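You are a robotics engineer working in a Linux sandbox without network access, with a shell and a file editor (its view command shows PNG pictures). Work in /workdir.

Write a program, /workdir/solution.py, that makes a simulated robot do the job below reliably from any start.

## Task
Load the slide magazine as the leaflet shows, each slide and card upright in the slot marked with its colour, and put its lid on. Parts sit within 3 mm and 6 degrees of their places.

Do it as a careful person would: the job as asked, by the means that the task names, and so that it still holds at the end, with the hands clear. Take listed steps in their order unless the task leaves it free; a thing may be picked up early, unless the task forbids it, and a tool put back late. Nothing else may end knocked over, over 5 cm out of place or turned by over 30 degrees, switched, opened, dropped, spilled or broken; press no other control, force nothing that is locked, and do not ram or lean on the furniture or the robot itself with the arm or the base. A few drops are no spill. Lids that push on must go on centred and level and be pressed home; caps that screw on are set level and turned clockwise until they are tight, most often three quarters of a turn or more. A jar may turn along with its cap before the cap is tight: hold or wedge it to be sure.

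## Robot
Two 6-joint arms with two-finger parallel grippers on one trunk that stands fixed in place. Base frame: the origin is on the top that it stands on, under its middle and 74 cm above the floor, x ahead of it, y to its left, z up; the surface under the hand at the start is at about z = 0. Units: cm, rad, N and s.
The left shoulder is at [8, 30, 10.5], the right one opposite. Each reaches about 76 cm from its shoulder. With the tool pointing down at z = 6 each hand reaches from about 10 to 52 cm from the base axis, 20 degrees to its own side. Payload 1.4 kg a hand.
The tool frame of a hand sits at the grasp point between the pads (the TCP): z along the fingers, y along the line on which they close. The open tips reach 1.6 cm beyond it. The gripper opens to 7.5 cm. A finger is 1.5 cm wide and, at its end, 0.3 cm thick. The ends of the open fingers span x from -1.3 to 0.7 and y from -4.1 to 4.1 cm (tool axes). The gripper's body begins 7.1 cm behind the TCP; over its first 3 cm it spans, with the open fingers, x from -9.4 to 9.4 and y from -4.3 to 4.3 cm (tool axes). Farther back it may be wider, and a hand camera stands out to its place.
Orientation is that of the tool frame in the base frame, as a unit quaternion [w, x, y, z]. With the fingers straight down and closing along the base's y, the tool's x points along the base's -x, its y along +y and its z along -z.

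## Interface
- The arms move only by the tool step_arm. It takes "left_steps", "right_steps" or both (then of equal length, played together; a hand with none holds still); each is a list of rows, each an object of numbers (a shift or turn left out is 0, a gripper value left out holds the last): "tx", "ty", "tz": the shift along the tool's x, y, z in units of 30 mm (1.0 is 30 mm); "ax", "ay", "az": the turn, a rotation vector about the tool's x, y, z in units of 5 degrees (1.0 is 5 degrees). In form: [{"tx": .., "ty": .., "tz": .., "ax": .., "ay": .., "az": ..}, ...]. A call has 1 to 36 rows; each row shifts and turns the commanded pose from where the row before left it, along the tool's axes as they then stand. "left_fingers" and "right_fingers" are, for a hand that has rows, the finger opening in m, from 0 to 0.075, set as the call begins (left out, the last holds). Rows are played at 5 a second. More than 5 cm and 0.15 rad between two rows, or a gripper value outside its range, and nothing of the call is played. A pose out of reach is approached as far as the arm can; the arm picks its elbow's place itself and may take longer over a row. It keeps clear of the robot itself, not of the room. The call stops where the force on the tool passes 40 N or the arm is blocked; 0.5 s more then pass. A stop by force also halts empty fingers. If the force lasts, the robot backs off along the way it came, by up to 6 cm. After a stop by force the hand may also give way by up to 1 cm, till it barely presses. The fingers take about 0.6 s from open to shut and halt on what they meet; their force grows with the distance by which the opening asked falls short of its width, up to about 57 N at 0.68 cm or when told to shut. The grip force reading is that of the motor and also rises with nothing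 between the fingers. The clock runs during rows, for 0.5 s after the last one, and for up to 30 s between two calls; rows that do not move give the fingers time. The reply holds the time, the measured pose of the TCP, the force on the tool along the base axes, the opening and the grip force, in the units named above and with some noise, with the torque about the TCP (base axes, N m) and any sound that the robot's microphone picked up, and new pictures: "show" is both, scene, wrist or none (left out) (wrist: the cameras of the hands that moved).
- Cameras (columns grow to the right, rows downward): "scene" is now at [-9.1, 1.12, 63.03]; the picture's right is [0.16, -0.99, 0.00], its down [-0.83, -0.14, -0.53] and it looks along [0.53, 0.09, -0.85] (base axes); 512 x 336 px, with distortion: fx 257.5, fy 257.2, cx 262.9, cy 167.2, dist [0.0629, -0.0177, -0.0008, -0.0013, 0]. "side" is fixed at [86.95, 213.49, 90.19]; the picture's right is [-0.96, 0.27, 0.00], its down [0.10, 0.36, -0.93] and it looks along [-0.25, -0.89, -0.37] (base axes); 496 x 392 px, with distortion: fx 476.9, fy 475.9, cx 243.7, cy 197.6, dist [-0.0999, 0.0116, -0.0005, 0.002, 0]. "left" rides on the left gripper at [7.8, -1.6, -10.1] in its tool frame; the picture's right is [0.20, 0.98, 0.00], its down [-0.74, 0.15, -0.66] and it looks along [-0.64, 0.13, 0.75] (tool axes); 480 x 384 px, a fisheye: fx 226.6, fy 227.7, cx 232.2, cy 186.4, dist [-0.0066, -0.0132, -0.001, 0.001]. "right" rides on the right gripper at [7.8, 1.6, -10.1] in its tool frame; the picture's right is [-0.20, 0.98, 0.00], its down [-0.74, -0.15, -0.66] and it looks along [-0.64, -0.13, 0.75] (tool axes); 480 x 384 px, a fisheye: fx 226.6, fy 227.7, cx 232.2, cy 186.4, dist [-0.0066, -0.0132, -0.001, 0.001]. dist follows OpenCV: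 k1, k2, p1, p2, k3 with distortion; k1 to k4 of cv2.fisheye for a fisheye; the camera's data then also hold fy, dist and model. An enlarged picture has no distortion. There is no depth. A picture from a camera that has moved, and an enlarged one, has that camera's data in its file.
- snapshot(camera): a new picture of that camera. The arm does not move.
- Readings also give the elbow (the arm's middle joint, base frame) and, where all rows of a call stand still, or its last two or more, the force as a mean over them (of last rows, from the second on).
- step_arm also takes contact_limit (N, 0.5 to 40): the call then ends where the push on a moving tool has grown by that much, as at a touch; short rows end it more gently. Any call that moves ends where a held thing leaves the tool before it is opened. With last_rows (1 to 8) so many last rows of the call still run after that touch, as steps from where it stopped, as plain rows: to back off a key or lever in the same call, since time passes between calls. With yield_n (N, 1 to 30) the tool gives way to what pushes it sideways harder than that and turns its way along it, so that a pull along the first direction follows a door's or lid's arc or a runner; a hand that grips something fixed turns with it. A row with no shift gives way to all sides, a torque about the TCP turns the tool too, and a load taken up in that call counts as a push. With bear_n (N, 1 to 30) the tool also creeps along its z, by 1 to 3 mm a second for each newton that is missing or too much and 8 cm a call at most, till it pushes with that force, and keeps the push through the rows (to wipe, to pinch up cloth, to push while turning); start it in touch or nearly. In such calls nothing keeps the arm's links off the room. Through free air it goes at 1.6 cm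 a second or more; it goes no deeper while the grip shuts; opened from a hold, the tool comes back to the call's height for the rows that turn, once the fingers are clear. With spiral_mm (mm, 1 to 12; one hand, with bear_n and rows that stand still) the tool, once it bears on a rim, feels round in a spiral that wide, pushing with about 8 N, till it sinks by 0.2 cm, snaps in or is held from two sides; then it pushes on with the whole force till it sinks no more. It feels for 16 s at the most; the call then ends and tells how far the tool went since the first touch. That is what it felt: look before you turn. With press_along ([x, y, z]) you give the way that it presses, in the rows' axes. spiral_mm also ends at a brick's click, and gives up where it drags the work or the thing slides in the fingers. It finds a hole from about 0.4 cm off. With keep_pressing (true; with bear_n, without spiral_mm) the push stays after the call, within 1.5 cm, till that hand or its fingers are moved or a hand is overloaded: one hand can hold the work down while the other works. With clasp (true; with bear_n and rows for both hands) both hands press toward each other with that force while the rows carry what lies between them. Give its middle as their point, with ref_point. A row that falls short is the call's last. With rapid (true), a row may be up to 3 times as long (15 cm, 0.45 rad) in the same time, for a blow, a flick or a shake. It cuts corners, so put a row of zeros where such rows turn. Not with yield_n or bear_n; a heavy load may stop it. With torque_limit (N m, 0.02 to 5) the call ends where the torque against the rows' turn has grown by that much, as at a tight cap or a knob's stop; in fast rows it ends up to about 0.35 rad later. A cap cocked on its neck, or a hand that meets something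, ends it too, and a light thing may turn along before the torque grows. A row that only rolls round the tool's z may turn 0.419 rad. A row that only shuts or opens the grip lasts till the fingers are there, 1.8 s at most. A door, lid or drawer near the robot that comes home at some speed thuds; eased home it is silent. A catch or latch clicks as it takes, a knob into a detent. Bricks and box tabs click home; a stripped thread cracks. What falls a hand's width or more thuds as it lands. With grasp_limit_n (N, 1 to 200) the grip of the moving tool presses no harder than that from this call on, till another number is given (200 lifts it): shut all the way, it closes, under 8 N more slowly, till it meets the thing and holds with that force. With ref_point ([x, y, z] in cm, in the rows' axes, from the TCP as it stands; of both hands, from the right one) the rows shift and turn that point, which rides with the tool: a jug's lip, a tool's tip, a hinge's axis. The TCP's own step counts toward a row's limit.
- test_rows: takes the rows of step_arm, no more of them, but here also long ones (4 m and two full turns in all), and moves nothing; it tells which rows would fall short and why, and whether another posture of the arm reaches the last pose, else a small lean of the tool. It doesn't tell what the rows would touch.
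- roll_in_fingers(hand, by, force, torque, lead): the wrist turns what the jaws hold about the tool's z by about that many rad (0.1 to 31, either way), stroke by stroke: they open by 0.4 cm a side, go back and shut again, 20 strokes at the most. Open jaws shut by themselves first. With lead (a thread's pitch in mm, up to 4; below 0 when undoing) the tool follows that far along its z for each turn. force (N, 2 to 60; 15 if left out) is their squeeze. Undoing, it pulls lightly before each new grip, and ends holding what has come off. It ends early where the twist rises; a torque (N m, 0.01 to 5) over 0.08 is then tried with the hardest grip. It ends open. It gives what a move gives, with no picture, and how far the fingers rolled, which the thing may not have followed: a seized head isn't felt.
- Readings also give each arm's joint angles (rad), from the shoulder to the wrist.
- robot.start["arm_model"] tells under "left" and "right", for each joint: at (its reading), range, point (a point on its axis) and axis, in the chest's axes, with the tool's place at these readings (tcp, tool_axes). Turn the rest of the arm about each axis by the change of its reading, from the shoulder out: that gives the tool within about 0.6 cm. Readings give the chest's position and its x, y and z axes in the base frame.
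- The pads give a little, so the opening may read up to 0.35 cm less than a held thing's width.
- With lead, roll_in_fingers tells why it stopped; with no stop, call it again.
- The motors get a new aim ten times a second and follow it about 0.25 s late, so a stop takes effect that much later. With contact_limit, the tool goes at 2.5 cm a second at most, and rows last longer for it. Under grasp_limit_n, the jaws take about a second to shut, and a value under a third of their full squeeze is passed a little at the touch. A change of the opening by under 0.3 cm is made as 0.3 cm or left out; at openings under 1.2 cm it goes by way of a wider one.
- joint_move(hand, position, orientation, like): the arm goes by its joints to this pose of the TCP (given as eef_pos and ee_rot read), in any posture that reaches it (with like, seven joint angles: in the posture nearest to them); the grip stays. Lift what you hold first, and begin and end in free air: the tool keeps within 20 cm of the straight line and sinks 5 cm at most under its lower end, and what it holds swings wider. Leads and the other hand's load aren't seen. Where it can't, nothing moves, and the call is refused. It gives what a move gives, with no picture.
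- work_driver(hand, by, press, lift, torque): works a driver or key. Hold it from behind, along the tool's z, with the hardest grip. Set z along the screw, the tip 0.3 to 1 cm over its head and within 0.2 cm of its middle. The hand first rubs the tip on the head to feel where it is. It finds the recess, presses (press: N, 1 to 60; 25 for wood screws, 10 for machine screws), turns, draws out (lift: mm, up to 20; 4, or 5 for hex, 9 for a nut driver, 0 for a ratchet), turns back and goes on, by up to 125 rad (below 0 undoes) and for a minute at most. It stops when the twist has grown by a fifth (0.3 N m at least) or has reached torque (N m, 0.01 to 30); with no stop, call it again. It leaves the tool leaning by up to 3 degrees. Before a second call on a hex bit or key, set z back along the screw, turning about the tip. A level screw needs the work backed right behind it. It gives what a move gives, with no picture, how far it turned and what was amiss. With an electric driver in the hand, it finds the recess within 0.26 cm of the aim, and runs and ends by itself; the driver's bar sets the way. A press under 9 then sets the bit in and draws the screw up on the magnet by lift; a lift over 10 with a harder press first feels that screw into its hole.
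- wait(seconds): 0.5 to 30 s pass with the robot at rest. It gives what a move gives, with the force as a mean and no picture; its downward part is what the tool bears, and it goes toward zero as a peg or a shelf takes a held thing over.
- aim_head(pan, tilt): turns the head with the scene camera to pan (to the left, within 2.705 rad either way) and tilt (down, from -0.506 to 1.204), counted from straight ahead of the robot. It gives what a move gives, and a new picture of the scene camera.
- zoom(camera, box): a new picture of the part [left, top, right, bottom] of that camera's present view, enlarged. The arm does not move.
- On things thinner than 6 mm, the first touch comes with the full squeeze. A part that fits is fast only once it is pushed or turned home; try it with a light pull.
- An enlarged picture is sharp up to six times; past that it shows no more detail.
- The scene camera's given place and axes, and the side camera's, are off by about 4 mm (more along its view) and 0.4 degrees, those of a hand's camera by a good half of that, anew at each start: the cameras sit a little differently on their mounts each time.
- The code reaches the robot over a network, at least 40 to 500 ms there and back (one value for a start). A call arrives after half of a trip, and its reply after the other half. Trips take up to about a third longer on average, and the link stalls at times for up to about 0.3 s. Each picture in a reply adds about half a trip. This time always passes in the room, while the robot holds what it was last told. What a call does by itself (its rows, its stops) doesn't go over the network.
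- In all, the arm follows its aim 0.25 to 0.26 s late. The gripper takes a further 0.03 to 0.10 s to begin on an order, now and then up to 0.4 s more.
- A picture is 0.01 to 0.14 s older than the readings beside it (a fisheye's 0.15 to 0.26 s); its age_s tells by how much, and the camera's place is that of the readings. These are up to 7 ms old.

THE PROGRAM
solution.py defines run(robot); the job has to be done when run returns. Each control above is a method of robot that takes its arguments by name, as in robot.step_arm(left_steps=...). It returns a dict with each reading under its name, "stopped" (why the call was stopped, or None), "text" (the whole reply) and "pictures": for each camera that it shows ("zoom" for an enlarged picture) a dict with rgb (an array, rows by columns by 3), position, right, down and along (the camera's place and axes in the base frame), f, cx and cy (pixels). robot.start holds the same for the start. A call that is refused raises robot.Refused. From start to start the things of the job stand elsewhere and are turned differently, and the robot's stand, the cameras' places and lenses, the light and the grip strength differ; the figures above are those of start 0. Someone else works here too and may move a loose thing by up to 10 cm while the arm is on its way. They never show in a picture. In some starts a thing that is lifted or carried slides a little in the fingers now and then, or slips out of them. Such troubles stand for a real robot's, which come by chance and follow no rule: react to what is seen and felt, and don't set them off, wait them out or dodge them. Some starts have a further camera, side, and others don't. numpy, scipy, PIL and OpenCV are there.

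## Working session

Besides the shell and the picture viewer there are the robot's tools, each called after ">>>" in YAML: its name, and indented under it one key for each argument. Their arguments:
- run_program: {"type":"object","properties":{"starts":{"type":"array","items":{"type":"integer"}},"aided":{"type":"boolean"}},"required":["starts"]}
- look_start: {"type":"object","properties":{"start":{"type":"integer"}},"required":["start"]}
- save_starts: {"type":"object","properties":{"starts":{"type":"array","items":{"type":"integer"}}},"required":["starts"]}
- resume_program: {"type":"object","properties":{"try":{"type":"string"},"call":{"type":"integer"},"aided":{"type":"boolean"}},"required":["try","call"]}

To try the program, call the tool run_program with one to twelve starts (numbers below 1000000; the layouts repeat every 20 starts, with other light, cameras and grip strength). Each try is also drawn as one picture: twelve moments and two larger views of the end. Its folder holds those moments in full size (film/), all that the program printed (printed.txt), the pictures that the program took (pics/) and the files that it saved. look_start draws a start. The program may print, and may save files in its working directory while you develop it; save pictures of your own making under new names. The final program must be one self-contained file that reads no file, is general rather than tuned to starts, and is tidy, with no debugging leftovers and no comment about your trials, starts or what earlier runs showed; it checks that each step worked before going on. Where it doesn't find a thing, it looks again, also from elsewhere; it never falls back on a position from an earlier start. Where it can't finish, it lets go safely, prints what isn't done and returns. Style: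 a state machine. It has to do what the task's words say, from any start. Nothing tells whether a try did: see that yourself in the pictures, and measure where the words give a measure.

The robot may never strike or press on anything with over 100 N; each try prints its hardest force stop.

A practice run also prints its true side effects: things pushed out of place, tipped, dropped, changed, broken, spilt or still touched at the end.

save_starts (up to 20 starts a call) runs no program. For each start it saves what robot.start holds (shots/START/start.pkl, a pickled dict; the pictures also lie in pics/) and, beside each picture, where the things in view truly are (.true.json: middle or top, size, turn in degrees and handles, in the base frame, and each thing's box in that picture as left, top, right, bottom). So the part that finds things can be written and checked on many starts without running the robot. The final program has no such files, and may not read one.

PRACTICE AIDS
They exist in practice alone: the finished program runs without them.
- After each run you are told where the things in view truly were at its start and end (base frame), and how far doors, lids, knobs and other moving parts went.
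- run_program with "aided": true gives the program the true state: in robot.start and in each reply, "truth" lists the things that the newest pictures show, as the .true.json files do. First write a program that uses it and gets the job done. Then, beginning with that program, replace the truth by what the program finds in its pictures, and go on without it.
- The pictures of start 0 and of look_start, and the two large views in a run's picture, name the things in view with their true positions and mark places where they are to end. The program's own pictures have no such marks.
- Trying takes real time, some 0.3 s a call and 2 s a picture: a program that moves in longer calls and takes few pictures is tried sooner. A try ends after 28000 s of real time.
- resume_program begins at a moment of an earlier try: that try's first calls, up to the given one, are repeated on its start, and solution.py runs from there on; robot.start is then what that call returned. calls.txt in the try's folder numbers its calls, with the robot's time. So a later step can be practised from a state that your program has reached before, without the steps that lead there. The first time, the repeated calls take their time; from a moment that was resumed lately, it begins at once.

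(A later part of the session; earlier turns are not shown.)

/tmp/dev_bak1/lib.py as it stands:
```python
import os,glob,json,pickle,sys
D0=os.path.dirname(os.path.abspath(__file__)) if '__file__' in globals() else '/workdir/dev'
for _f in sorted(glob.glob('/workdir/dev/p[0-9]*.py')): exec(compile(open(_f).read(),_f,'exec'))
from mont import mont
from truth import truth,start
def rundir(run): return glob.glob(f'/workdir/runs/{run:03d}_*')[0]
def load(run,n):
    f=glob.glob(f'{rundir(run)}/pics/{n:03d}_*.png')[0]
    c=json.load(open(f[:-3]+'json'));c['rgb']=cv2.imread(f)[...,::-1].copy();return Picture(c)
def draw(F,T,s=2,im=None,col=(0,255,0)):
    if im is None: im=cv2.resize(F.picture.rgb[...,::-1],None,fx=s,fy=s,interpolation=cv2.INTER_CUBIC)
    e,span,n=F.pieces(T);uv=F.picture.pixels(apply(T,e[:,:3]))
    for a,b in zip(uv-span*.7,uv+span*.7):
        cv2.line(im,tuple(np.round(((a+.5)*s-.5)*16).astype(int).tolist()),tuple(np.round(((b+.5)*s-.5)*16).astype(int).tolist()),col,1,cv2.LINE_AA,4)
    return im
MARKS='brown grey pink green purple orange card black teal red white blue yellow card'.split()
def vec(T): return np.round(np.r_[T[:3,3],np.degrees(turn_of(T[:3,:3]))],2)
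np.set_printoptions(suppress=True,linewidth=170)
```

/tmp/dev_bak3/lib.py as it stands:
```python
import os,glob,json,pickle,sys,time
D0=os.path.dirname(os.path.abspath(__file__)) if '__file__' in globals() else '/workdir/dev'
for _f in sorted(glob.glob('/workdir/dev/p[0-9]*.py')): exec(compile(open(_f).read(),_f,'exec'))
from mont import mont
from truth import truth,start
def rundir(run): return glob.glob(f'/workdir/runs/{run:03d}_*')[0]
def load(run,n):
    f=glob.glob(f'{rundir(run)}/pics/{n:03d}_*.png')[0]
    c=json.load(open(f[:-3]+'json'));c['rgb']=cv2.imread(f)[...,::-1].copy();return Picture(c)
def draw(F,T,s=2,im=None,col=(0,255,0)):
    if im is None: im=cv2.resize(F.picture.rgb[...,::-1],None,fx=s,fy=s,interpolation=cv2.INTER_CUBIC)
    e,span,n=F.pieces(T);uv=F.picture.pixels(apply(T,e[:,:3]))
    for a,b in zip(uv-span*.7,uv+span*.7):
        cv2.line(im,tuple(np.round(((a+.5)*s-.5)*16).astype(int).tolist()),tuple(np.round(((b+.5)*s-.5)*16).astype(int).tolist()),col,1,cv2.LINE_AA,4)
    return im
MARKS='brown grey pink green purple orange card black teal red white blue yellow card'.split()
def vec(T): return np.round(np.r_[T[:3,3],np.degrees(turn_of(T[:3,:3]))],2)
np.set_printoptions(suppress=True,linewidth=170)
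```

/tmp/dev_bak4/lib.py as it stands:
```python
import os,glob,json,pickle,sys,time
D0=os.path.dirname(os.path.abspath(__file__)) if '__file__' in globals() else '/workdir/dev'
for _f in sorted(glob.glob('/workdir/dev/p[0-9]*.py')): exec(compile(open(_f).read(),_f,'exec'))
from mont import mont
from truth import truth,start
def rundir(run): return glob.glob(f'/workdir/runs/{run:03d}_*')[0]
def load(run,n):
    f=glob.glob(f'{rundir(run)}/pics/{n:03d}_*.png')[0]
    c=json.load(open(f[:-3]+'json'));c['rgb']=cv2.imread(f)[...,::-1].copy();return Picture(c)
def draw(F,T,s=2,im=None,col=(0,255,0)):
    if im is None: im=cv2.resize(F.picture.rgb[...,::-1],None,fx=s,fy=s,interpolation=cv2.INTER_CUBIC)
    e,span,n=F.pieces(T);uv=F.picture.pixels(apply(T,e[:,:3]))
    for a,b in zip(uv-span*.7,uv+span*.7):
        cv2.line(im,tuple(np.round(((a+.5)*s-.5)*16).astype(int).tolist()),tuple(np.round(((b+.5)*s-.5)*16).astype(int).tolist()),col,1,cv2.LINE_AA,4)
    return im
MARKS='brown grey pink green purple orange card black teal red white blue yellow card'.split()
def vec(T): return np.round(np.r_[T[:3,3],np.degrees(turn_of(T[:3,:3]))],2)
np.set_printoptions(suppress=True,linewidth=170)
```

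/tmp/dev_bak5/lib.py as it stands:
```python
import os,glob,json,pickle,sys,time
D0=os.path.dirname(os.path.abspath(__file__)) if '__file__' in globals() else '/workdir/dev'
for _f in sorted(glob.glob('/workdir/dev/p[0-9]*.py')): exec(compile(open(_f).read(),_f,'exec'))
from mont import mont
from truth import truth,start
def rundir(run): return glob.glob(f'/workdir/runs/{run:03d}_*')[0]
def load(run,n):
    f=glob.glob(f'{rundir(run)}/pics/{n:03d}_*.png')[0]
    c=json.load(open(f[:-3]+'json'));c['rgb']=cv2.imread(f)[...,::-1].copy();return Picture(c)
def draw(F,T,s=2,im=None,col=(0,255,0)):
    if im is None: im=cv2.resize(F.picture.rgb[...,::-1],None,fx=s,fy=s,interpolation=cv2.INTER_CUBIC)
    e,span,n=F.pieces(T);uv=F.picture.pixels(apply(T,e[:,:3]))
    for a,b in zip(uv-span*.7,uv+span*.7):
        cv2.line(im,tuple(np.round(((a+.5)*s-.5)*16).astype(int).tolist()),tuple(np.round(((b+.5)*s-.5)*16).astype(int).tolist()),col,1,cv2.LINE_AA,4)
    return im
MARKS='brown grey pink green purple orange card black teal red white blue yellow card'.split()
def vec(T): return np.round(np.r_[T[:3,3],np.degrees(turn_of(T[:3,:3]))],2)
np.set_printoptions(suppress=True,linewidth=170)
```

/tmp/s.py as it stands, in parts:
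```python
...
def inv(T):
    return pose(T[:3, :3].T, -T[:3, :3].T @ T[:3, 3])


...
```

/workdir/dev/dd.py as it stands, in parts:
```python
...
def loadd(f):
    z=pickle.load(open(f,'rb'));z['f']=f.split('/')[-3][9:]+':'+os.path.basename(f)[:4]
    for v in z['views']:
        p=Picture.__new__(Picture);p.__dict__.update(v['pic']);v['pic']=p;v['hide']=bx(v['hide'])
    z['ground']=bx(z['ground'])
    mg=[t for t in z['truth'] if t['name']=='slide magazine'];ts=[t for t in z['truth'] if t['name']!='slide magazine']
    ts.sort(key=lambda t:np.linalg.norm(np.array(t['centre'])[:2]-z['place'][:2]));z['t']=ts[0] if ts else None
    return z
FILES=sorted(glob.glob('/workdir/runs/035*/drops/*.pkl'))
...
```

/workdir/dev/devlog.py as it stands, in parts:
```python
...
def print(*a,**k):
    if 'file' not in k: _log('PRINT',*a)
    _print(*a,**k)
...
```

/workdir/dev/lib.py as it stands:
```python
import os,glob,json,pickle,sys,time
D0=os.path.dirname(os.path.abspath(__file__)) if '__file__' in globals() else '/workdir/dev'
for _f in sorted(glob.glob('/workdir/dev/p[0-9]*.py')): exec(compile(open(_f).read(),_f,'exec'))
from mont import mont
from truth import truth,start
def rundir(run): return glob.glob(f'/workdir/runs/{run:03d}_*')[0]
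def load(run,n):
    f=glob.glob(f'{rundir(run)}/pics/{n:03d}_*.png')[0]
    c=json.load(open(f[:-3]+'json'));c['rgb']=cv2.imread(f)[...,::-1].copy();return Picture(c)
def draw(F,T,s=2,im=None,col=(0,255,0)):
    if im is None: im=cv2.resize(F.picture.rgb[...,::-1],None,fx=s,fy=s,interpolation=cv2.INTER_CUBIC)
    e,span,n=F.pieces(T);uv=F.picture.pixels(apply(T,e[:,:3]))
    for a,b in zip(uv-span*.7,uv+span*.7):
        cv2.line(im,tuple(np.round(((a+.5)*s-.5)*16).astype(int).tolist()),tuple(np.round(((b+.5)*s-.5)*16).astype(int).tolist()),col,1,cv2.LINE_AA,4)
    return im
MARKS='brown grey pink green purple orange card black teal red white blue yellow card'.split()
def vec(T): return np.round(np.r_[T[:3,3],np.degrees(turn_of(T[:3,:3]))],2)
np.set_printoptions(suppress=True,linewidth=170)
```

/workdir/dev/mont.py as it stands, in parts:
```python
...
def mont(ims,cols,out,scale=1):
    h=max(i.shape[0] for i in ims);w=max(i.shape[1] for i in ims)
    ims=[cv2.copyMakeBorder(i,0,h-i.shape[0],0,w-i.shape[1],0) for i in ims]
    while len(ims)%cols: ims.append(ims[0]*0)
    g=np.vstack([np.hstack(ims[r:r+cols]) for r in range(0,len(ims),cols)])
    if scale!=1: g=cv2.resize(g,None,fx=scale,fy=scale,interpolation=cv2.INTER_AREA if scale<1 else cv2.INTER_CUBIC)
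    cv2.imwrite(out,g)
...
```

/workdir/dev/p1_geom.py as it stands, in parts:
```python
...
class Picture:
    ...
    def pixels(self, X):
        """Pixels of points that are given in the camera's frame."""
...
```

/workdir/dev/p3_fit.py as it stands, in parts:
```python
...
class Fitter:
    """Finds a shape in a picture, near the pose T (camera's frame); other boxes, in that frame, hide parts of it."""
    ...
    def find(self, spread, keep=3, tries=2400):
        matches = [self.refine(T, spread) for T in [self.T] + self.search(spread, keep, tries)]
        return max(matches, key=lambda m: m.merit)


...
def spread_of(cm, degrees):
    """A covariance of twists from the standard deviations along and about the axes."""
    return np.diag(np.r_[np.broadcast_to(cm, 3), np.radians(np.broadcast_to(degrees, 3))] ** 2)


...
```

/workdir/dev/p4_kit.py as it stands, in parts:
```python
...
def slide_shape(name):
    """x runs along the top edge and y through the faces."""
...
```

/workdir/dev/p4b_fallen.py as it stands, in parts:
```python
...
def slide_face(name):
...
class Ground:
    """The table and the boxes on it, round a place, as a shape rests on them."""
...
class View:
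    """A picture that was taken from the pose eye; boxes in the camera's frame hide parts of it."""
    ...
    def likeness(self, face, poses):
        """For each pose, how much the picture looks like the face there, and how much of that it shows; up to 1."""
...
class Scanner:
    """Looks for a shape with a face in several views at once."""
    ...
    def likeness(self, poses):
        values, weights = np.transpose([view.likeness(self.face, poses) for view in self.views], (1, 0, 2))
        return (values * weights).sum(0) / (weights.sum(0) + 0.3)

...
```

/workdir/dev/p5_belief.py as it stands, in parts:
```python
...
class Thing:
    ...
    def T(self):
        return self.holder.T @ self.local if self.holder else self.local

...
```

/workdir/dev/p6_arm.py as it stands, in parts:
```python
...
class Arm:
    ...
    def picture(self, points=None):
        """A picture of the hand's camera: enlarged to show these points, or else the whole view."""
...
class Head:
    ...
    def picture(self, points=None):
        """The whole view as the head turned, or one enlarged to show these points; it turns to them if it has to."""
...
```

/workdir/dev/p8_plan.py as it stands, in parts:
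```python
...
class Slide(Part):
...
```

```bash
cd /workdir/runs; for d in 024_start1208 033_start100 035_start617 032_start4117; do echo == $d; grep -n -B3 -A14 "left the tool" $d/log.txt | grep -v "nudge\|route" | cut -c1-200 | head -40; done; for d in 024_start1208 032_start4117 032_start3200; do grep TRUTH $d/log.txt | cut -c1-300; done; cat 034_start1208/printed.txt | tail -20
```

```text
== 024_start1208
624-[402 728s]   #379 W lid      s=0.68 c=0.79 n=74 d=[-0.06  0.07  0.08  0.12  0.06  0.3 ] sd=[1.21 1.21 0.08] x2=1
627:[406 736s] STOPPED step_arm stopped in row 6 (left hand): the held thing left the tool; the commanded pose is now the measured one
628:[406 736s] PRINT Trouble: the left arm was stopped: stopped in row 6 (left hand): the held thing left the tool; the commanded pose is now the measured one
629-[406 736s] RECOVER left lid op=0.0 off=[ 25.33  19.62   2.49  -0.06   0.92 -17.8 ]
631-[409 743s] SEARCH left lid op=1.8
632-[410 743s]   #380   magazine s=0.82 c=0.96 n=136 d=[ 0.92 -0.25 -0.16  0.05 -0.51  0.54] sd=[0.79 0.79 0.74] x2=3
633-[410 743s]   #381 W magazine s=0.82 c=0.96 n=136 d=[ 0.97 -0.3  -0.03 -0.21 -0.06  0.78] sd=[1.44 1.44 0.74] x2=1
634-[411 743s]   #382   rack     s=0.83 c=0.92 n=177 d=[-0.01 -0.3   0.09 -0.05  0.05  0.36] sd=[0.17 0.2  0.21] x2=2
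635-[411 743s]   #383 W rack     s=0.83 c=0.92 n=177 d=[ 0.02 -0.31  0.12 -0.02  0.04  0.36] sd=[1.21 1.22 0.21] x2=0
636-[412 743s]   #384   rack     s=0.79 c=0.92 n=193 d=[-0.06  0.06 -0.09  0.03 -0.06  0.11] sd=[0.18 0.38 0.15] x2=1
637-[412 743s]   #385 W rack     s=0.79 c=0.92 n=193 d=[-0.06  0.06 -0.09  0.03 -0.05  0.12] sd=[1.21 1.26 0.15] x2=1
638-[413 743s]   #386   lid      s=0.22 c=0.96 n=121 d=[ 3.03 -3.82 -0.04 -0.07 -0.02  1.73] sd=[1.24 1.2  0.11] x2=16
639-[413 743s]   #387 W lid      s=0.22 c=0.96 n=121 d=[ 3.03 -3.83 -0.02 -0.06 -0.02  1.73] sd=[1.73 1.7  0.11] x2=8
640-[415 749s] CHOOSE left lid op=1.8
641-[415 749s] APPROACH left lid op=1.8 grip=[  0.     0.97   7.54 104.09 104.09 -37.89] cost=0.66 q=[ 0.94  0.61  1.34  0.5   1.46 -0.12]
== 033_start100
562-[401 870s] PRINT Trouble: the left arm was stopped: stopped in row 7 (left hand): the arm was blocked (hand on something outside); the commanded pose is now the measured one
563-[401 870s] RECOVER left green op=4.9 off=[ 0.24 -0.14  2.62 -1.55  0.63 -0.14]
565:[404 879s] STOPPED step_arm stopped in row 15 (left hand): the held thing left the tool; the commanded pose is now the measured one
566-[404 879s] SOUND ['heard: thud']
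567:[404 879s] PRINT Trouble: the left arm was stopped: stopped in row 15 (left hand): the held thing left the tool; the commanded pose is now the measured one
568-[404 879s] RECOVER left green op=2.01 off=[ 7.07 11.51 37.6   2.91  1.35 42.05]
569-[406 882s] SEARCH left green op=5.61
570-[407 882s]   #288   magazine s=0.86 c=0.97 n=175 d=[-0.11 -0.15  0.    0.03  0.15  0.78] sd=[0.13 0.1  0.05] x2=3
571-[407 882s]   #289 W magazine s=0.86 c=0.97 n=175 d=[-0.11 -0.15  0.01  0.    0.14  0.82] sd=[1.21 1.2  0.05] x2=0
572-[408 882s]   #290   rack     s=0.74 c=0.93 n=316 d=[-0.01  0.01 -0.01 -0.07 -0.11 -0.01] sd=[0.04 0.04 0.04] x2=1
573-[408 882s]   #291 W rack     s=0.74 c=0.93 n=316 d=[-0.01  0.01 -0.02 -0.06 -0.11 -0.01] sd=[1.2  1.2  0.04] x2=0
574-[409 882s]   #292   rack     s=0.72 c=0.65 n=342 d=[-0.    0.    0.   -0.05 -0.12 -0.  ] sd=[0.06 0.03 0.05] x2=0
575-[409 882s]   #293 W rack     s=0.72 c=0.65 n=342 d=[-0.01  0.    0.   -0.05 -0.12 -0.  ] sd=[1.2  1.2  0.05] x2=0
576-[410 882s]   #294   lid      s=0.73 c=0.97 n=133 d=[ 0.   -0.    0.01 -0.1   0.08  0.01] sd=[0.04 0.04 0.05] x2=0
577-[410 882s]   #295 W lid      s=0.73 c=0.97 n=133 d=[ 0.01 -0.    0.01 -0.1   0.08  0.02] sd=[1.2  1.2  0.05] x2=0
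578-[410 882s] RETRIEVE left green op=5.61
--
733-[523 1133s] GRASP left orange op=6.36 off=[-13.68   0.29 -31.45   0.88 -56.08   0.93]
735-[525 1137s]     dip 0.45 [  55.55   42.75   -0.72  -77.75  -21.98 -118.32] -> [  55.42   42.75   -0.92  -77.75  -21.98 -118.32] [-1  4  2 -5  0  0] lag [  2  22  15 -13 -15  -8] [ 2 25  6 -5 -8 -4
736:[526 1139s] STOPPED step_arm stopped in row 3 (left hand): the held thing left the tool; the commanded pose is now the measured one
737:[526 1139s] PRINT Trouble: the left arm was stopped: stopped in row 3 (left hand): the held thing left the tool; the commanded pose is now the measured one
738-[526 1139s] RECOVER left orange op=4.05 off=[-13.68   0.29 -31.45   0.88 -56.08   0.93]
740-[530 1149s] SEARCH left orange op=5.58 off=[-13.68   0.29 -31.45   0.88 -56.08   0.93]
741-[531 1149s]   #366   magazine s=0.84 c=0.97 n=163 d=[ 0.53  0.54 -0.2   0.13 -0.1  -0.04] sd=[0.09 0.09 0.07] x2=77
742-[531 1149s]   #367 W magazine s=0.85 c=0.96 n=163 d=[ 0.66  0.49 -0.03  0.   -0.05  0.08] sd=[1.2  1.2  0.07] x2=1
743-[532 1149s]   #368   rack     s=0.69 c=0.94 n=297 d=[ 0.39  0.55 -0.01 -0.07  0.04 -0.05] sd=[0.09 0.09 0.06] x2=64
744-[532 1149s]   #369 W rack     s=0.71 c=0.93 n=298 d=[ 0.47  0.58 -0.03 -0.05 -0.16 -0.04] sd=[1.2  1.2  0.06] x2=1
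745-[533 1149s]   #370   rack     s=0.59 c=0.52 n=305 d=[ 0.33  0.7  -0.28  0.06 -0.22 -0.47] sd=[0.1  0.1  0.08] x2=71
746-[533 1149s]   #371 W rack     s=0.62 c=0.54 n=304 d=[ 0.63  0.71 -0.06 -0.02 -0.36 -0.48] sd=[1.2  1.2  0.08] x2=3
747-[534 1149s]   #372   lid      s=0.68 c=0.97 n=133 d=[-0.48  0.37  0.06 -0.1   0.07 -0.01] sd=[0.09 0.09 0.06] x2=47
748-[534 1149s]   #373 W lid      s=0.71 c=0.97 n=133 d=[-0.55  0.36  0.01 -0.06  0.08  0.13] sd=[1.2  1.2  0.06] x2=1
749-[534 1149s] RETRIEVE left orange op=5.58 off=[-13.67   0.31 -31.47   0.81 -56.07   0.85]
750-[537 1160s]     lead [  61.46   40.88    0.89    5.14 -126.59 -123.07] like 0.94 -> 0.93 sure 0.76 [  61.43   40.8     0.75    6.16 -125.52 -122.31]
751-[538 1160s]     lead [  60.28   39.92    2.08    5.67 -126.83 -117.51] like 0.86 -> 0.91 sure 0.72 [  60.16   39.99    1.9     7.58 -122.56 -121.96]
--
3115-[2197 4247s]   #1580 W lid      s=0.72 c=0.93 n=83 d=[ 0.04 -0.11  0.1   0.07 -0.03 -0.02] sd=[1.21 1.21 0.08] x2=2
3116-[2197 4247s] GRASP left lid op=3.98
3118:[2200 4255s] STOPPED step_arm stopped in row 10 (left hand): the held thing left the tool; the commanded pose is now the measured one
3119:[2200 4255s] PRINT Trouble: the left arm was stopped: stopped in row 10 (left hand): the held thing left the tool; the commanded pose is now the measured one
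3120-[2200 4255s] RECOVER left lid op=0.0 off=[ 25.2   13.89   6.     1.09  -0.3  -64.82]
== 035_start617
159-[118 297s]   #90   green    s=0.70 c=0.40 n=25 d=[ 0.03 -0.   -0.    0.   -0.01  0.07] sd=[0.07 0.05 0.04] x2=0
160-[118 297s] GRASP right green op=2.3
162:[121 306s] STOPPED step_arm stopped in row 8 (right hand): the held thing left the tool; the commanded pose is now the measured one
163:[121 306s] PRINT Trouble: the right arm was stopped: stopped in row 8 (right hand): the held thing left the tool; the commanded pose is now the measured one
164-[121 306s] RECOVER right green op=0.0 off=[-14.05  -7.63   6.24  -0.34  -0.65 107.28]
166-[124 314s] SEARCH right green op=1.01
167-[125 314s]   #91   magazine s=0.81 c=0.95 n=252 d=[ 0.01 -0.    0.02 -0.01  0.06 -0.  ] sd=[0.03 0.03 0.04] x2=1
168-[125 314s]   #92 W magazine s=0.81 c=0.95 n=252 d=[ 0.02 -0.    0.02 -0.01  0.04 -0.01] sd=[1.2  1.2  0.04] x2=0
169-[126 314s]   #93   rack     s=0.73 c=0.84 n=344 d=[ 0.01 -0.   -0.01  0.09  0.06  0.  ] sd=[0.04 0.03 0.04] x2=0
170-[126 314s]   #94 W rack     s=0.73 c=0.84 n=344 d=[ 0.01 -0.   -0.01  0.09  0.06  0.  ] sd=[1.2  1.2  0.04] x2=0
171-[127 314s]   #95   rack     s=0.59 c=0.71 n=280 d=[ 0.05  0.03 -0.   -0.05 -0.02  0.21] sd=[0.07 0.06 0.04] x2=2
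172-[127 314s]   #96 W rack     s=0.59 c=0.71 n=280 d=[ 0.06  0.03 -0.01 -0.06 -0.04  0.23] sd=[1.2  1.2  0.04] x2=0
173-[128 314s]   #97   lid      s=0.67 c=0.99 n=130 d=[-0.   -0.01  0.01  0.   -0.14  0.01] sd=[0.03 0.06 0.04] x2=1
174-[128 314s]   #98 W lid      s=0.68 c=0.99 n=130 d=[ 0.    0.    0.01 -0.05 -0.15  0.03] sd=[1.2  1.2  0.04] x2=1
175-[128 314s] RETRIEVE right green op=1.01
176-[129 314s]   #99   magazine s=0.85 c=0.95 n=103 d=[-0.01 -0.    0.   -0.02 -0.07  0.08] sd=[0.03 0.03 0.04] x2=0
177-[129 314s]   #100   rack     s=0.47 c=0.52 n=169 d=[-0.01 -0.02 -0.01  0.01 -0.06  0.1 ] sd=[0.04 0.04 0.04] x2=1
--
629-[437 1097s]   #352 W lid      s=0.77 c=0.00 n=64 d=[ 0.21 -0.08 -0.11 -0.1  -0.04 -0.08] sd=[1.21 1.2  0.08] x2=2
630-[437 1097s] GRASP right lid op=4.02 off=[-36.67  19.86   0.     0.01  -0.04  29.59]
632:[440 1104s] STOPPED step_arm stopped in row 8 (right hand): the held thing left the tool; the commanded pose is now the measured one
633:[440 1104s] PRINT Trouble: the right arm was stopped: stopped in row 8 (right hand): the held thing left the tool; the commanded pose is now the measured one
634-[440 1104s] RECOVER right lid op=0.0 off=[-36.84  20.07   8.59   1.03   0.01  29.2 ]
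636-[443 1111s] SEARCH right lid op=1.79 off=[-36.67  19.86   0.     0.01  -0.04  29.59]
637-[444 1111s]   #353   magazine s=0.82 c=0.95 n=252 d=[ 0.01 -0.    0.01 -0.    0.06 -0.01] sd=[0.03 0.03 0.03] x2=0
638-[444 1111s]   #354 W magazine s=0.82 c=0.95 n=252 d=[ 0.01 -0.01  0.01 -0.01  0.04 -0.03] sd=[1.2  1.2  0.03] x2=0
639-[445 1111s]   #355   rack     s=0.78 c=0.52 n=180 d=[ 0.01  0.02  0.    0.02  0.04 -0.07] sd=[0.04 0.03 0.03] x2=0
640-[445 1111s]   #356 W rack     s=0.78 c=0.52 n=180 d=[ 0.01  0.02  0.    0.03  0.04 -0.07] sd=[1.2  1.2  0.03] x2=0
641-[446 1111s]   #357   rack     s=0.66 c=0.60 n=186 d=[ 0.01  0.    0.   -0.01  0.04  0.16] sd=[0.03 0.03 0.03] x2=1
642-[446 1111s]   #358 W rack     s=0.66 c=0.60 n=186 d=[ 0.02 -0.   -0.   -0.01  0.04  0.2 ] sd=[1.2  1.2  0.03] x2=0
643-[446 1111s] RETRIEVE right lid op=1.79 off=[-36.67  19.86   0.     0.01  -0.04  29.59]
644-[447 1111s]   #359   rack     s=0.77 c=0.84 n=30 d=[-0.01 -0.01 -0.    0.02  0.06 -0.05] sd=[0.04 0.03 0.03] x2=0
646-[449 1123s]   #360   rack     s=0.66 c=0.81 n=18 d=[-0.06 -0.02 -0.04 -0.02  0.12  0.02] sd=[0.09 0.09 0.07] x2=1
== 032_start4117
655-[445 887s]   #379 W lid      s=0.70 c=0.93 n=72 d=[-0.02 -0.04  0.02 -0.64  0.16 -0.07] sd=[0.04 0.68 0.36] x2=0
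656-[445 887s] CARRY right lid op=1.13 off=[ -9.16 -21.15   5.24  -0.04   0.4  -32.2 ]
658:[446 890s] STOPPED step_arm stopped in row 8 (right hand): the held thing left the tool; the commanded pose is now the measured one
659-[446 890s] SOUND ['heard: thud']
660:[446 890s] PRINT Trouble: the right arm was stopped: stopped in row 8 (right hand): the held thing left the tool; the commanded pose is now the measured one
661-[446 890s] RECOVER right lid op=0.0 off=[  1.78 -11.03   9.3   -2.79 -11.11 -15.71]
663-[449 896s] SEARCH right lid op=1.79
664-[450 896s]   #380   magazine s=0.78 c=0.93 n=211 d=[-0.17  0.1   0.06 -0.01 -0.1   0.34] sd=[0.12 0.11 0.09] x2=5
665-[450 896s]   #381 W magazine s=0.79 c=0.93 n=212 d=[-0.18  0.1   0.06  0.   -0.03  0.42] sd=[1.21 1.21 0.09] x2=1
666-[451 896s]   #382   rack     s=0.68 c=0.73 n=180 d=[-0.01 -0.03  0.01  0.03  0.01  0.03] sd=[0.1  0.12 0.07] x2=0
667-[451 896s]   #383 W rack     s=0.68 c=0.73 n=180 d=[-0.01 -0.03  0.01  0.02  0.01  0.03] sd=[1.2  1.21 0.07] x2=0
668-[452 896s]   #384   rack     s=0.75 c=0.85 n=185 d=[0.09 0.15 0.04 0.01 0.04 0.19] sd=[0.1  0.09 0.08] x2=4
669-[452 896s]   #385 W rack     s=0.75 c=0.85 n=185 d=[ 0.1   0.16  0.02 -0.    0.02  0.19] sd=[1.2  1.2  0.08] x2=0
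670-[453 896s]   #386   lid      s=0.07 c=0.48 n=138 d=[  2.72  -1.22   0.01   0.54   0.03 -26.09] sd=[1.24 1.2  0.08] x2=25
671-[453 896s]   #387 W lid      s=0.07 c=0.57 n=124 d=[ 3.3  -0.05 -0.    0.03 -0.11 38.46] sd=[1.73 1.7  0.08] x2=24
[452 810s] TRUTH None
[1416 2320s] TRUTH None
[520 1098s] TRUTH None
20 (1.19, 20.9, 7.2) 0.02 0.0 stopped in row 6 (left hand): the held thing left the tool; the commanded pose is now the measured one [-1.2, 1.9, -2.3]
```

```bash
cd /workdir/dev; (OMP_NUM_THREADS=1 python3 ev.py 0 2 > /tmp/e0.txt 2>&1 &  OMP_NUM_THREADS=1 python3 ev.py 1 2 > /tmp/e1.txt 2>&1; wait); sort /tmp/e0.txt /tmp/e1.txt | awk '{ if ($5=="BAD" || $6<0.2 || $2=="lid") print }'; sort /tmp/e0.txt /tmp/e1.txt | grep -c " ok "
```

```text
201:0118 pink   far  1 BAD 0.22 (0.26 0.82 s) e=6.6 -4.2 tilt 91/0 7s
201:0145 green  far  8 ok  0.10 (0.23 0.45 s) e=0.3 0.4 tilt 93/90 6s
201:0174 purple far 18 BAD 0.11 (0.18 0.59 b) e=26.5 0.6 tilt 1/90 6s
201:0263 black  far 19 BAD 0.06 (0.11 0.59 b) e=20.3 4.2 tilt 2/90 6s
201:0291 teal   far 20 BAD 0.06 (0.16 0.38 s) e=3.1 1.5 tilt 118/21 6s
201:0377 blue   far  7 ok  0.19 (0.26 0.74 s) e=0.4 -0.0 tilt 90/90 6s
201:0405 yellow far 16 ok  0.19 (0.40 0.48 s) e=0.6 0.2 tilt 85/90 6s
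201:0460 lid    far  6 ok  0.36 (0.54 0.66 s) e=0.2 0.3 tilt 1/0 7s
201:0494 lid    far  6 ok  0.18 (0.28 0.62 s) e=0.3 0.2 tilt 91/90 7s
302:0142 green  far  3 BAD 0.02 (0.07 0.27 s) e=17.2 3.2 tilt 116/76 2s
302:0230 card   far  7 ok  0.16 (0.32 0.51 s) e=0.2 0.1 tilt 89/90 7s
302:0287 teal   far 11 BAD 0.15 (0.22 0.67 s) e=18.5 -1.7 tilt 88/119 8s
302:0345 white  far  4 BAD 0.11 (0.22 0.51 s) e=16.9 -3.3 tilt 97/18 6s
302:0439 card   far  6 ok  0.18 (0.34 0.51 s) e=1.4 1.0 tilt 81/90 6s
302:0467 lid    far  1 ok  0.30 (0.42 0.72 s) e=0.3 -0.2 tilt 1/0 7s
302:0503 lid    far  8 ok  0.27 (0.40 0.66 s) e=0.1 -0.1 tilt 1/0 7s
302:0538 lid    far  4 ok  0.29 (0.41 0.72 s) e=0.3 -0.2 tilt 1/0 6s
302:0574 lid    far  0 ok  0.31 (0.44 0.71 s) e=0.4 -0.2 tilt 1/0 6s
302:0607 lid    far  4 ok  0.23 (0.34 0.68 s) e=0.2 -0.1 tilt 90/90 6s
415:0173 purple far  1 ok  0.09 (0.24 0.37 b) e=1.3 -0.4 tilt 0/0 7s
415:0234 card   far  1 BAD 0.07 (0.27 0.25 s) e=3.4 -2.0 tilt 104/0 6s
415:0321 red    far  5 BAD 0.21 (0.30 0.72 s) e=6.8 -0.4 tilt 90/90 6s
415:0350 white  far 17 BAD 0.02 (0.14 0.17 s) e=21.4 4.2 tilt 82/107 5s
415:0382 blue   far  1 ok  0.07 (0.19 0.34 b) e=1.2 0.2 tilt 3/0 6s
415:0471 lid    far  7 ok  0.28 (0.44 0.64 s) e=1.5 -0.0 tilt 7/9 7s
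415:0506 lid    far 11 ok  0.23 (0.36 0.66 s) e=1.4 0.2 tilt 91/90 6s
415:0541 lid    far 17 BAD 0.09 (0.26 0.34 s) e=14.1 0.6 tilt 83/124 7s
617:0083 grey   far 18 BAD 0.26 (0.31 0.84 s) e=11.7 -1.1 tilt 90/65 8s
617:0197 orange far 15 BAD 0.15 (0.28 0.54 s) e=28.9 -0.1 tilt 88/90 6s
617:0224 card   far  3 BAD 0.10 (0.26 0.39 s) e=6.5 -3.2 tilt 79/4 6s
617:0255 black  far 13 BAD 0.37 (0.44 0.83 s) e=19.3 -0.1 tilt 90/90 6s
617:0283 teal   far 16 BAD 0.15 (0.22 0.70 s) e=20.5 -0.0 tilt 92/90 6s
617:0456 lid    far  1 ok  0.36 (0.54 0.67 s) e=1.8 -0.1 tilt 0/0 7s
617:0490 lid    far  0 ok  0.35 (0.56 0.64 s) e=1.7 -0.0 tilt 0/0 7s
617:0524 lid    far  9 BAD 0.11 (0.26 0.44 s) e=12.7 1.4 tilt 112/90 6s
713:0087 grey   far  4 ok  0.07 (0.22 0.32 s) e=0.7 0.6 tilt 6/64 6s
713:0175 purple far  9 BAD 0.56 (0.65 0.86 s) e=2.5 -0.0 tilt 90/90 6s
713:0468 lid    far  8 BAD 0.14 (0.28 0.51 s) e=2.5 0.2 tilt 87/90 6s
65
```

```bash
cd /workdir/dev; python3 dd.py 201:0118 415:0173 415:0234 415:0382 617:0224 302:0345
```

```text
(no output)
```

View /workdir/v/a.png

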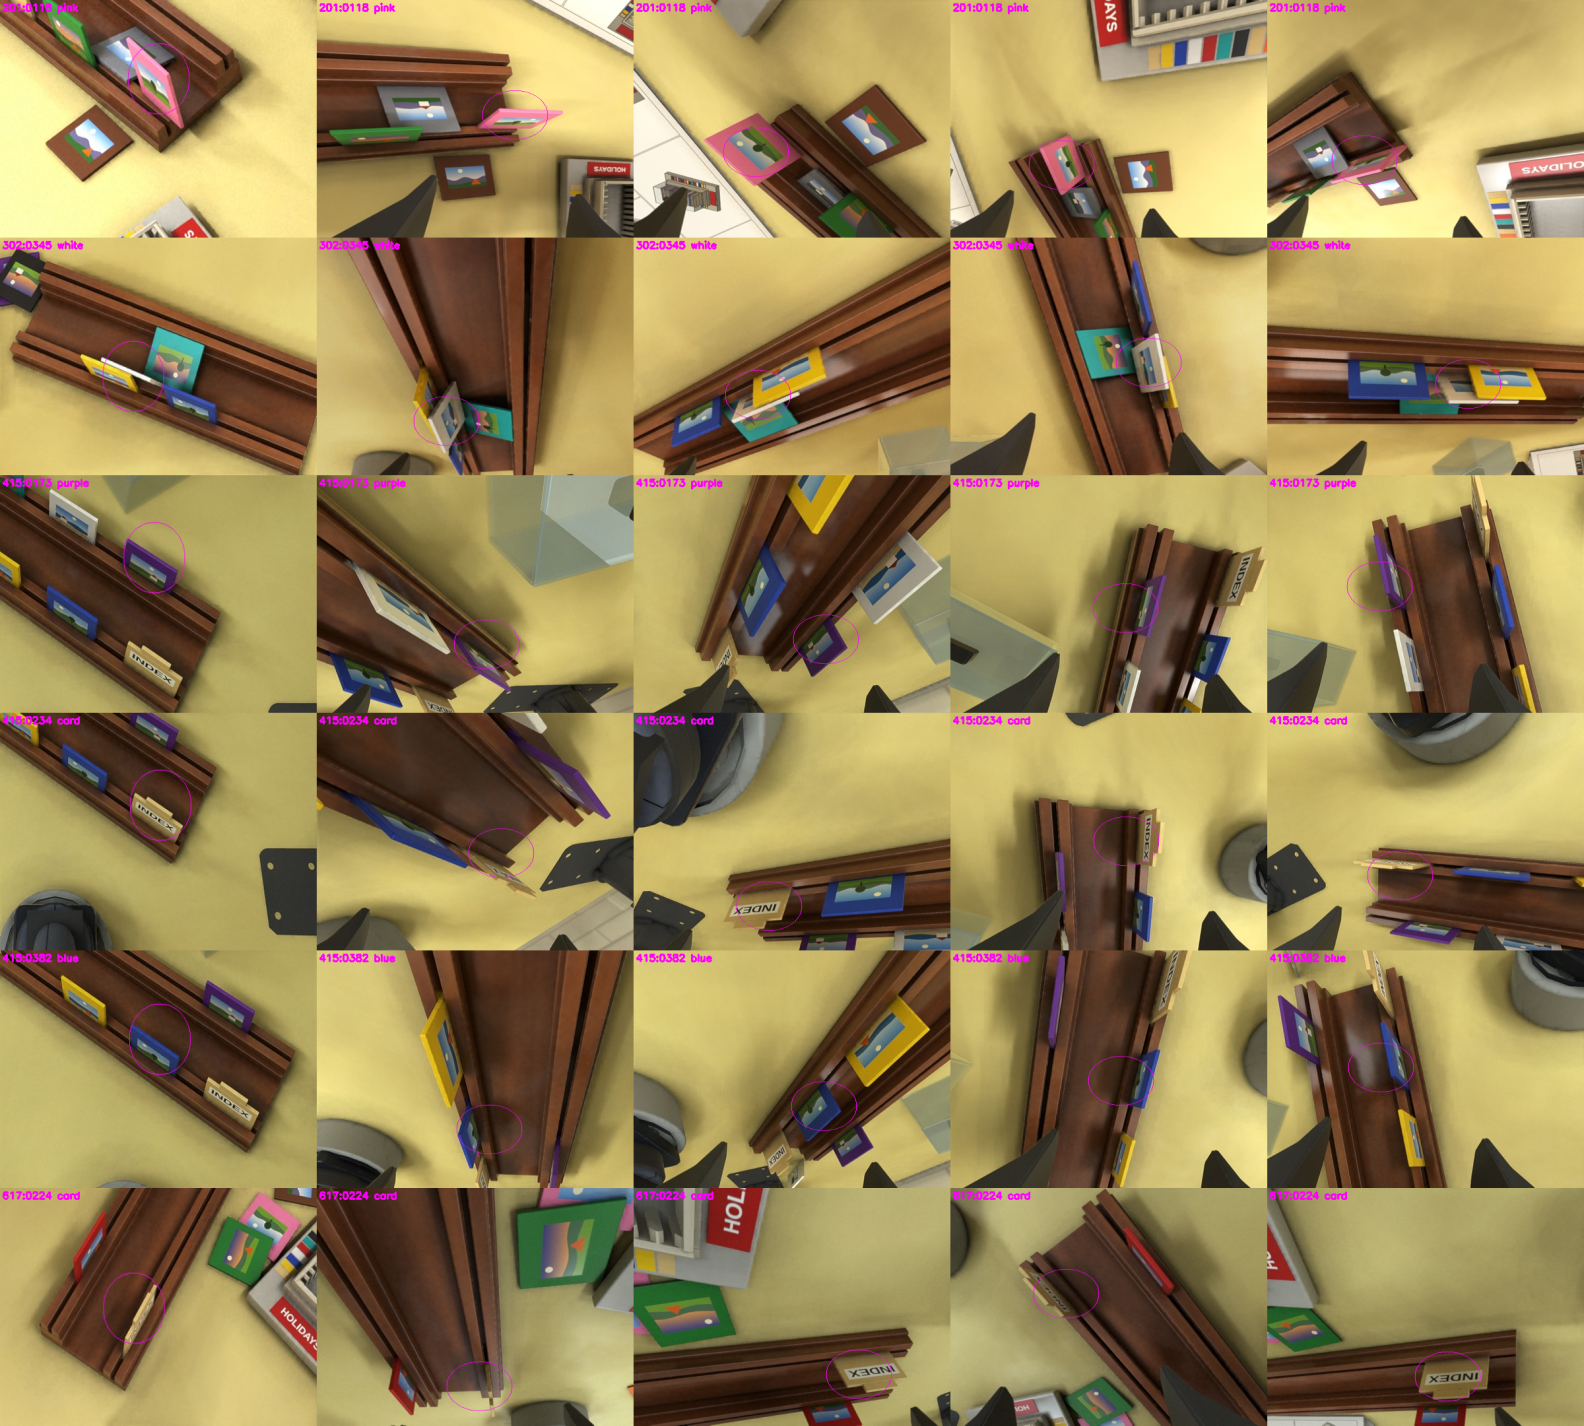

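```bash
cd /workdir/dev; cat > ev2.py <<'E'
from ev import *
ims=[]
for f in FILES:
    z=loadd(f)
    if z['f'] not in sys.argv: continue
    name=z['name'];shape=slide_shape(name);face=slide_face(name)
    views=[View(v['pic'],v['eye'],v['hide']) for v in z['views'][:4]]
    S=Scanner(shape,face,views,Ground(z['place'],z['ground'],shape))
    P=np.vstack([T@Slide.berths[n] for n,T in z['holders'] if n in Slide.berths]);P=P[np.linalg.norm(P[:,:3,3]-z['t']['centre'],axis=1)<3]
    L=S.likeness(P);T=P[L.argmax()];print(z['f'],name,round(L.max(),2),vec(T),[np.round(v.likeness(face,T[None]),2).ravel().tolist() for v in views])
    for v in views:
        F=Fitter(v.picture,shape,inv(v.eye)@T,v.hiding);m=F.find(spread_of(.25,3),1,600);print('    ',round(m.score,2),round(m.colour,2),vec(inv(F.T)@m.T))
        im=draw(F,F.T,1,col=(0,0,255));im=draw(F,m.T,1,im);uv=v.picture.pixels(F.T[:3,3]).astype(int)
        im=cv2.copyMakeBorder(im,200,200,200,200,0);ims.append(cv2.resize(im[uv[1]+80:uv[1]+320,uv[0]+80:uv[0]+320],(360,360)))
mont(ims,4,'/workdir/v/a.png',1)
E
python3 ev2.py 415:0173 415:0234 415:0382 617:0224
```

```text
415:0173 purple 0.11 [  17.5    -8.86    4.5    -0.01    0.   -122.36] [[0.37, 0.38], [0.01, 0.05], [0.04, 0.57], [0.01, 0.15]]
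     0.9 0.91 [0.17 0.09 0.03 0.1  0.45 0.09]
     0.61 0.63 [ 0.34  0.15  0.53  1.27  2.75 -1.65]
     0.72 0.52 [ 0.28  0.28  0.73 -0.62 -1.48  0.83]
     0.6 0.59 [ 0.3  -0.14  0.04  1.4   1.18 -0.64]
415:0234 card 0.14 [   9.66   -8.85    3.3  -157.69  -86.78    0.03] [[0.26, 0.27], [0.09, 0.0], [0.17, 0.63], [0.11, 0.27]]
     0.85 0.74 [-0.02  0.19 -0.08 -4.23  0.11 -0.12]
     0.53 0.54 [ 0.13 -0.2   0.13  0.66 -2.45  2.59]
     0.62 0.56 [-0.07 -0.04 -0.09 -0.15 -0.9   0.16]
     0.67 0.44 [-0.14  0.02 -0.06 -1.59 -0.66 -0.02]
415:0382 blue 0.05 [  13.96   -2.05    3.34   -0.04    0.04 -122.81] [[0.09, 0.27], [0.12, 0.11], [0.05, 0.54], [0.02, 0.14]]
     0.85 0.74 [ 0.11  0.03 -0.01  0.04  0.1  -0.04]
     0.85 0.72 [ 0.24  0.05  0.34  0.3  -1.46  0.03]
     0.79 0.59 [ 0.19  0.2   0.46 -0.54 -1.8   0.55]
     0.77 0.81 [ 0.25  0.01  0.1   1.08  1.28 -0.34]
617:0224 card 0.16 [  14.01   -1.12    3.31  -48.87 -173.18    0.02] [[0.02, 0.05], [0.04, 0.0], [0.25, 0.7], [0.05, 0.04]]
     0.75 0.75 [-0.16 -0.1  -0.06 -1.82 -0.12 -0.41]
     0.76 0.74 [ 0.03 -0.11 -0.1  -1.94  3.04  1.16]
     0.67 0.82 [-0.19 -0.03  0.17 -1.33 -0.65 -0.16]
     0.7 0.68 [-0.15 -0.29  0.01 -0.08  1.13 -0.18]
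```

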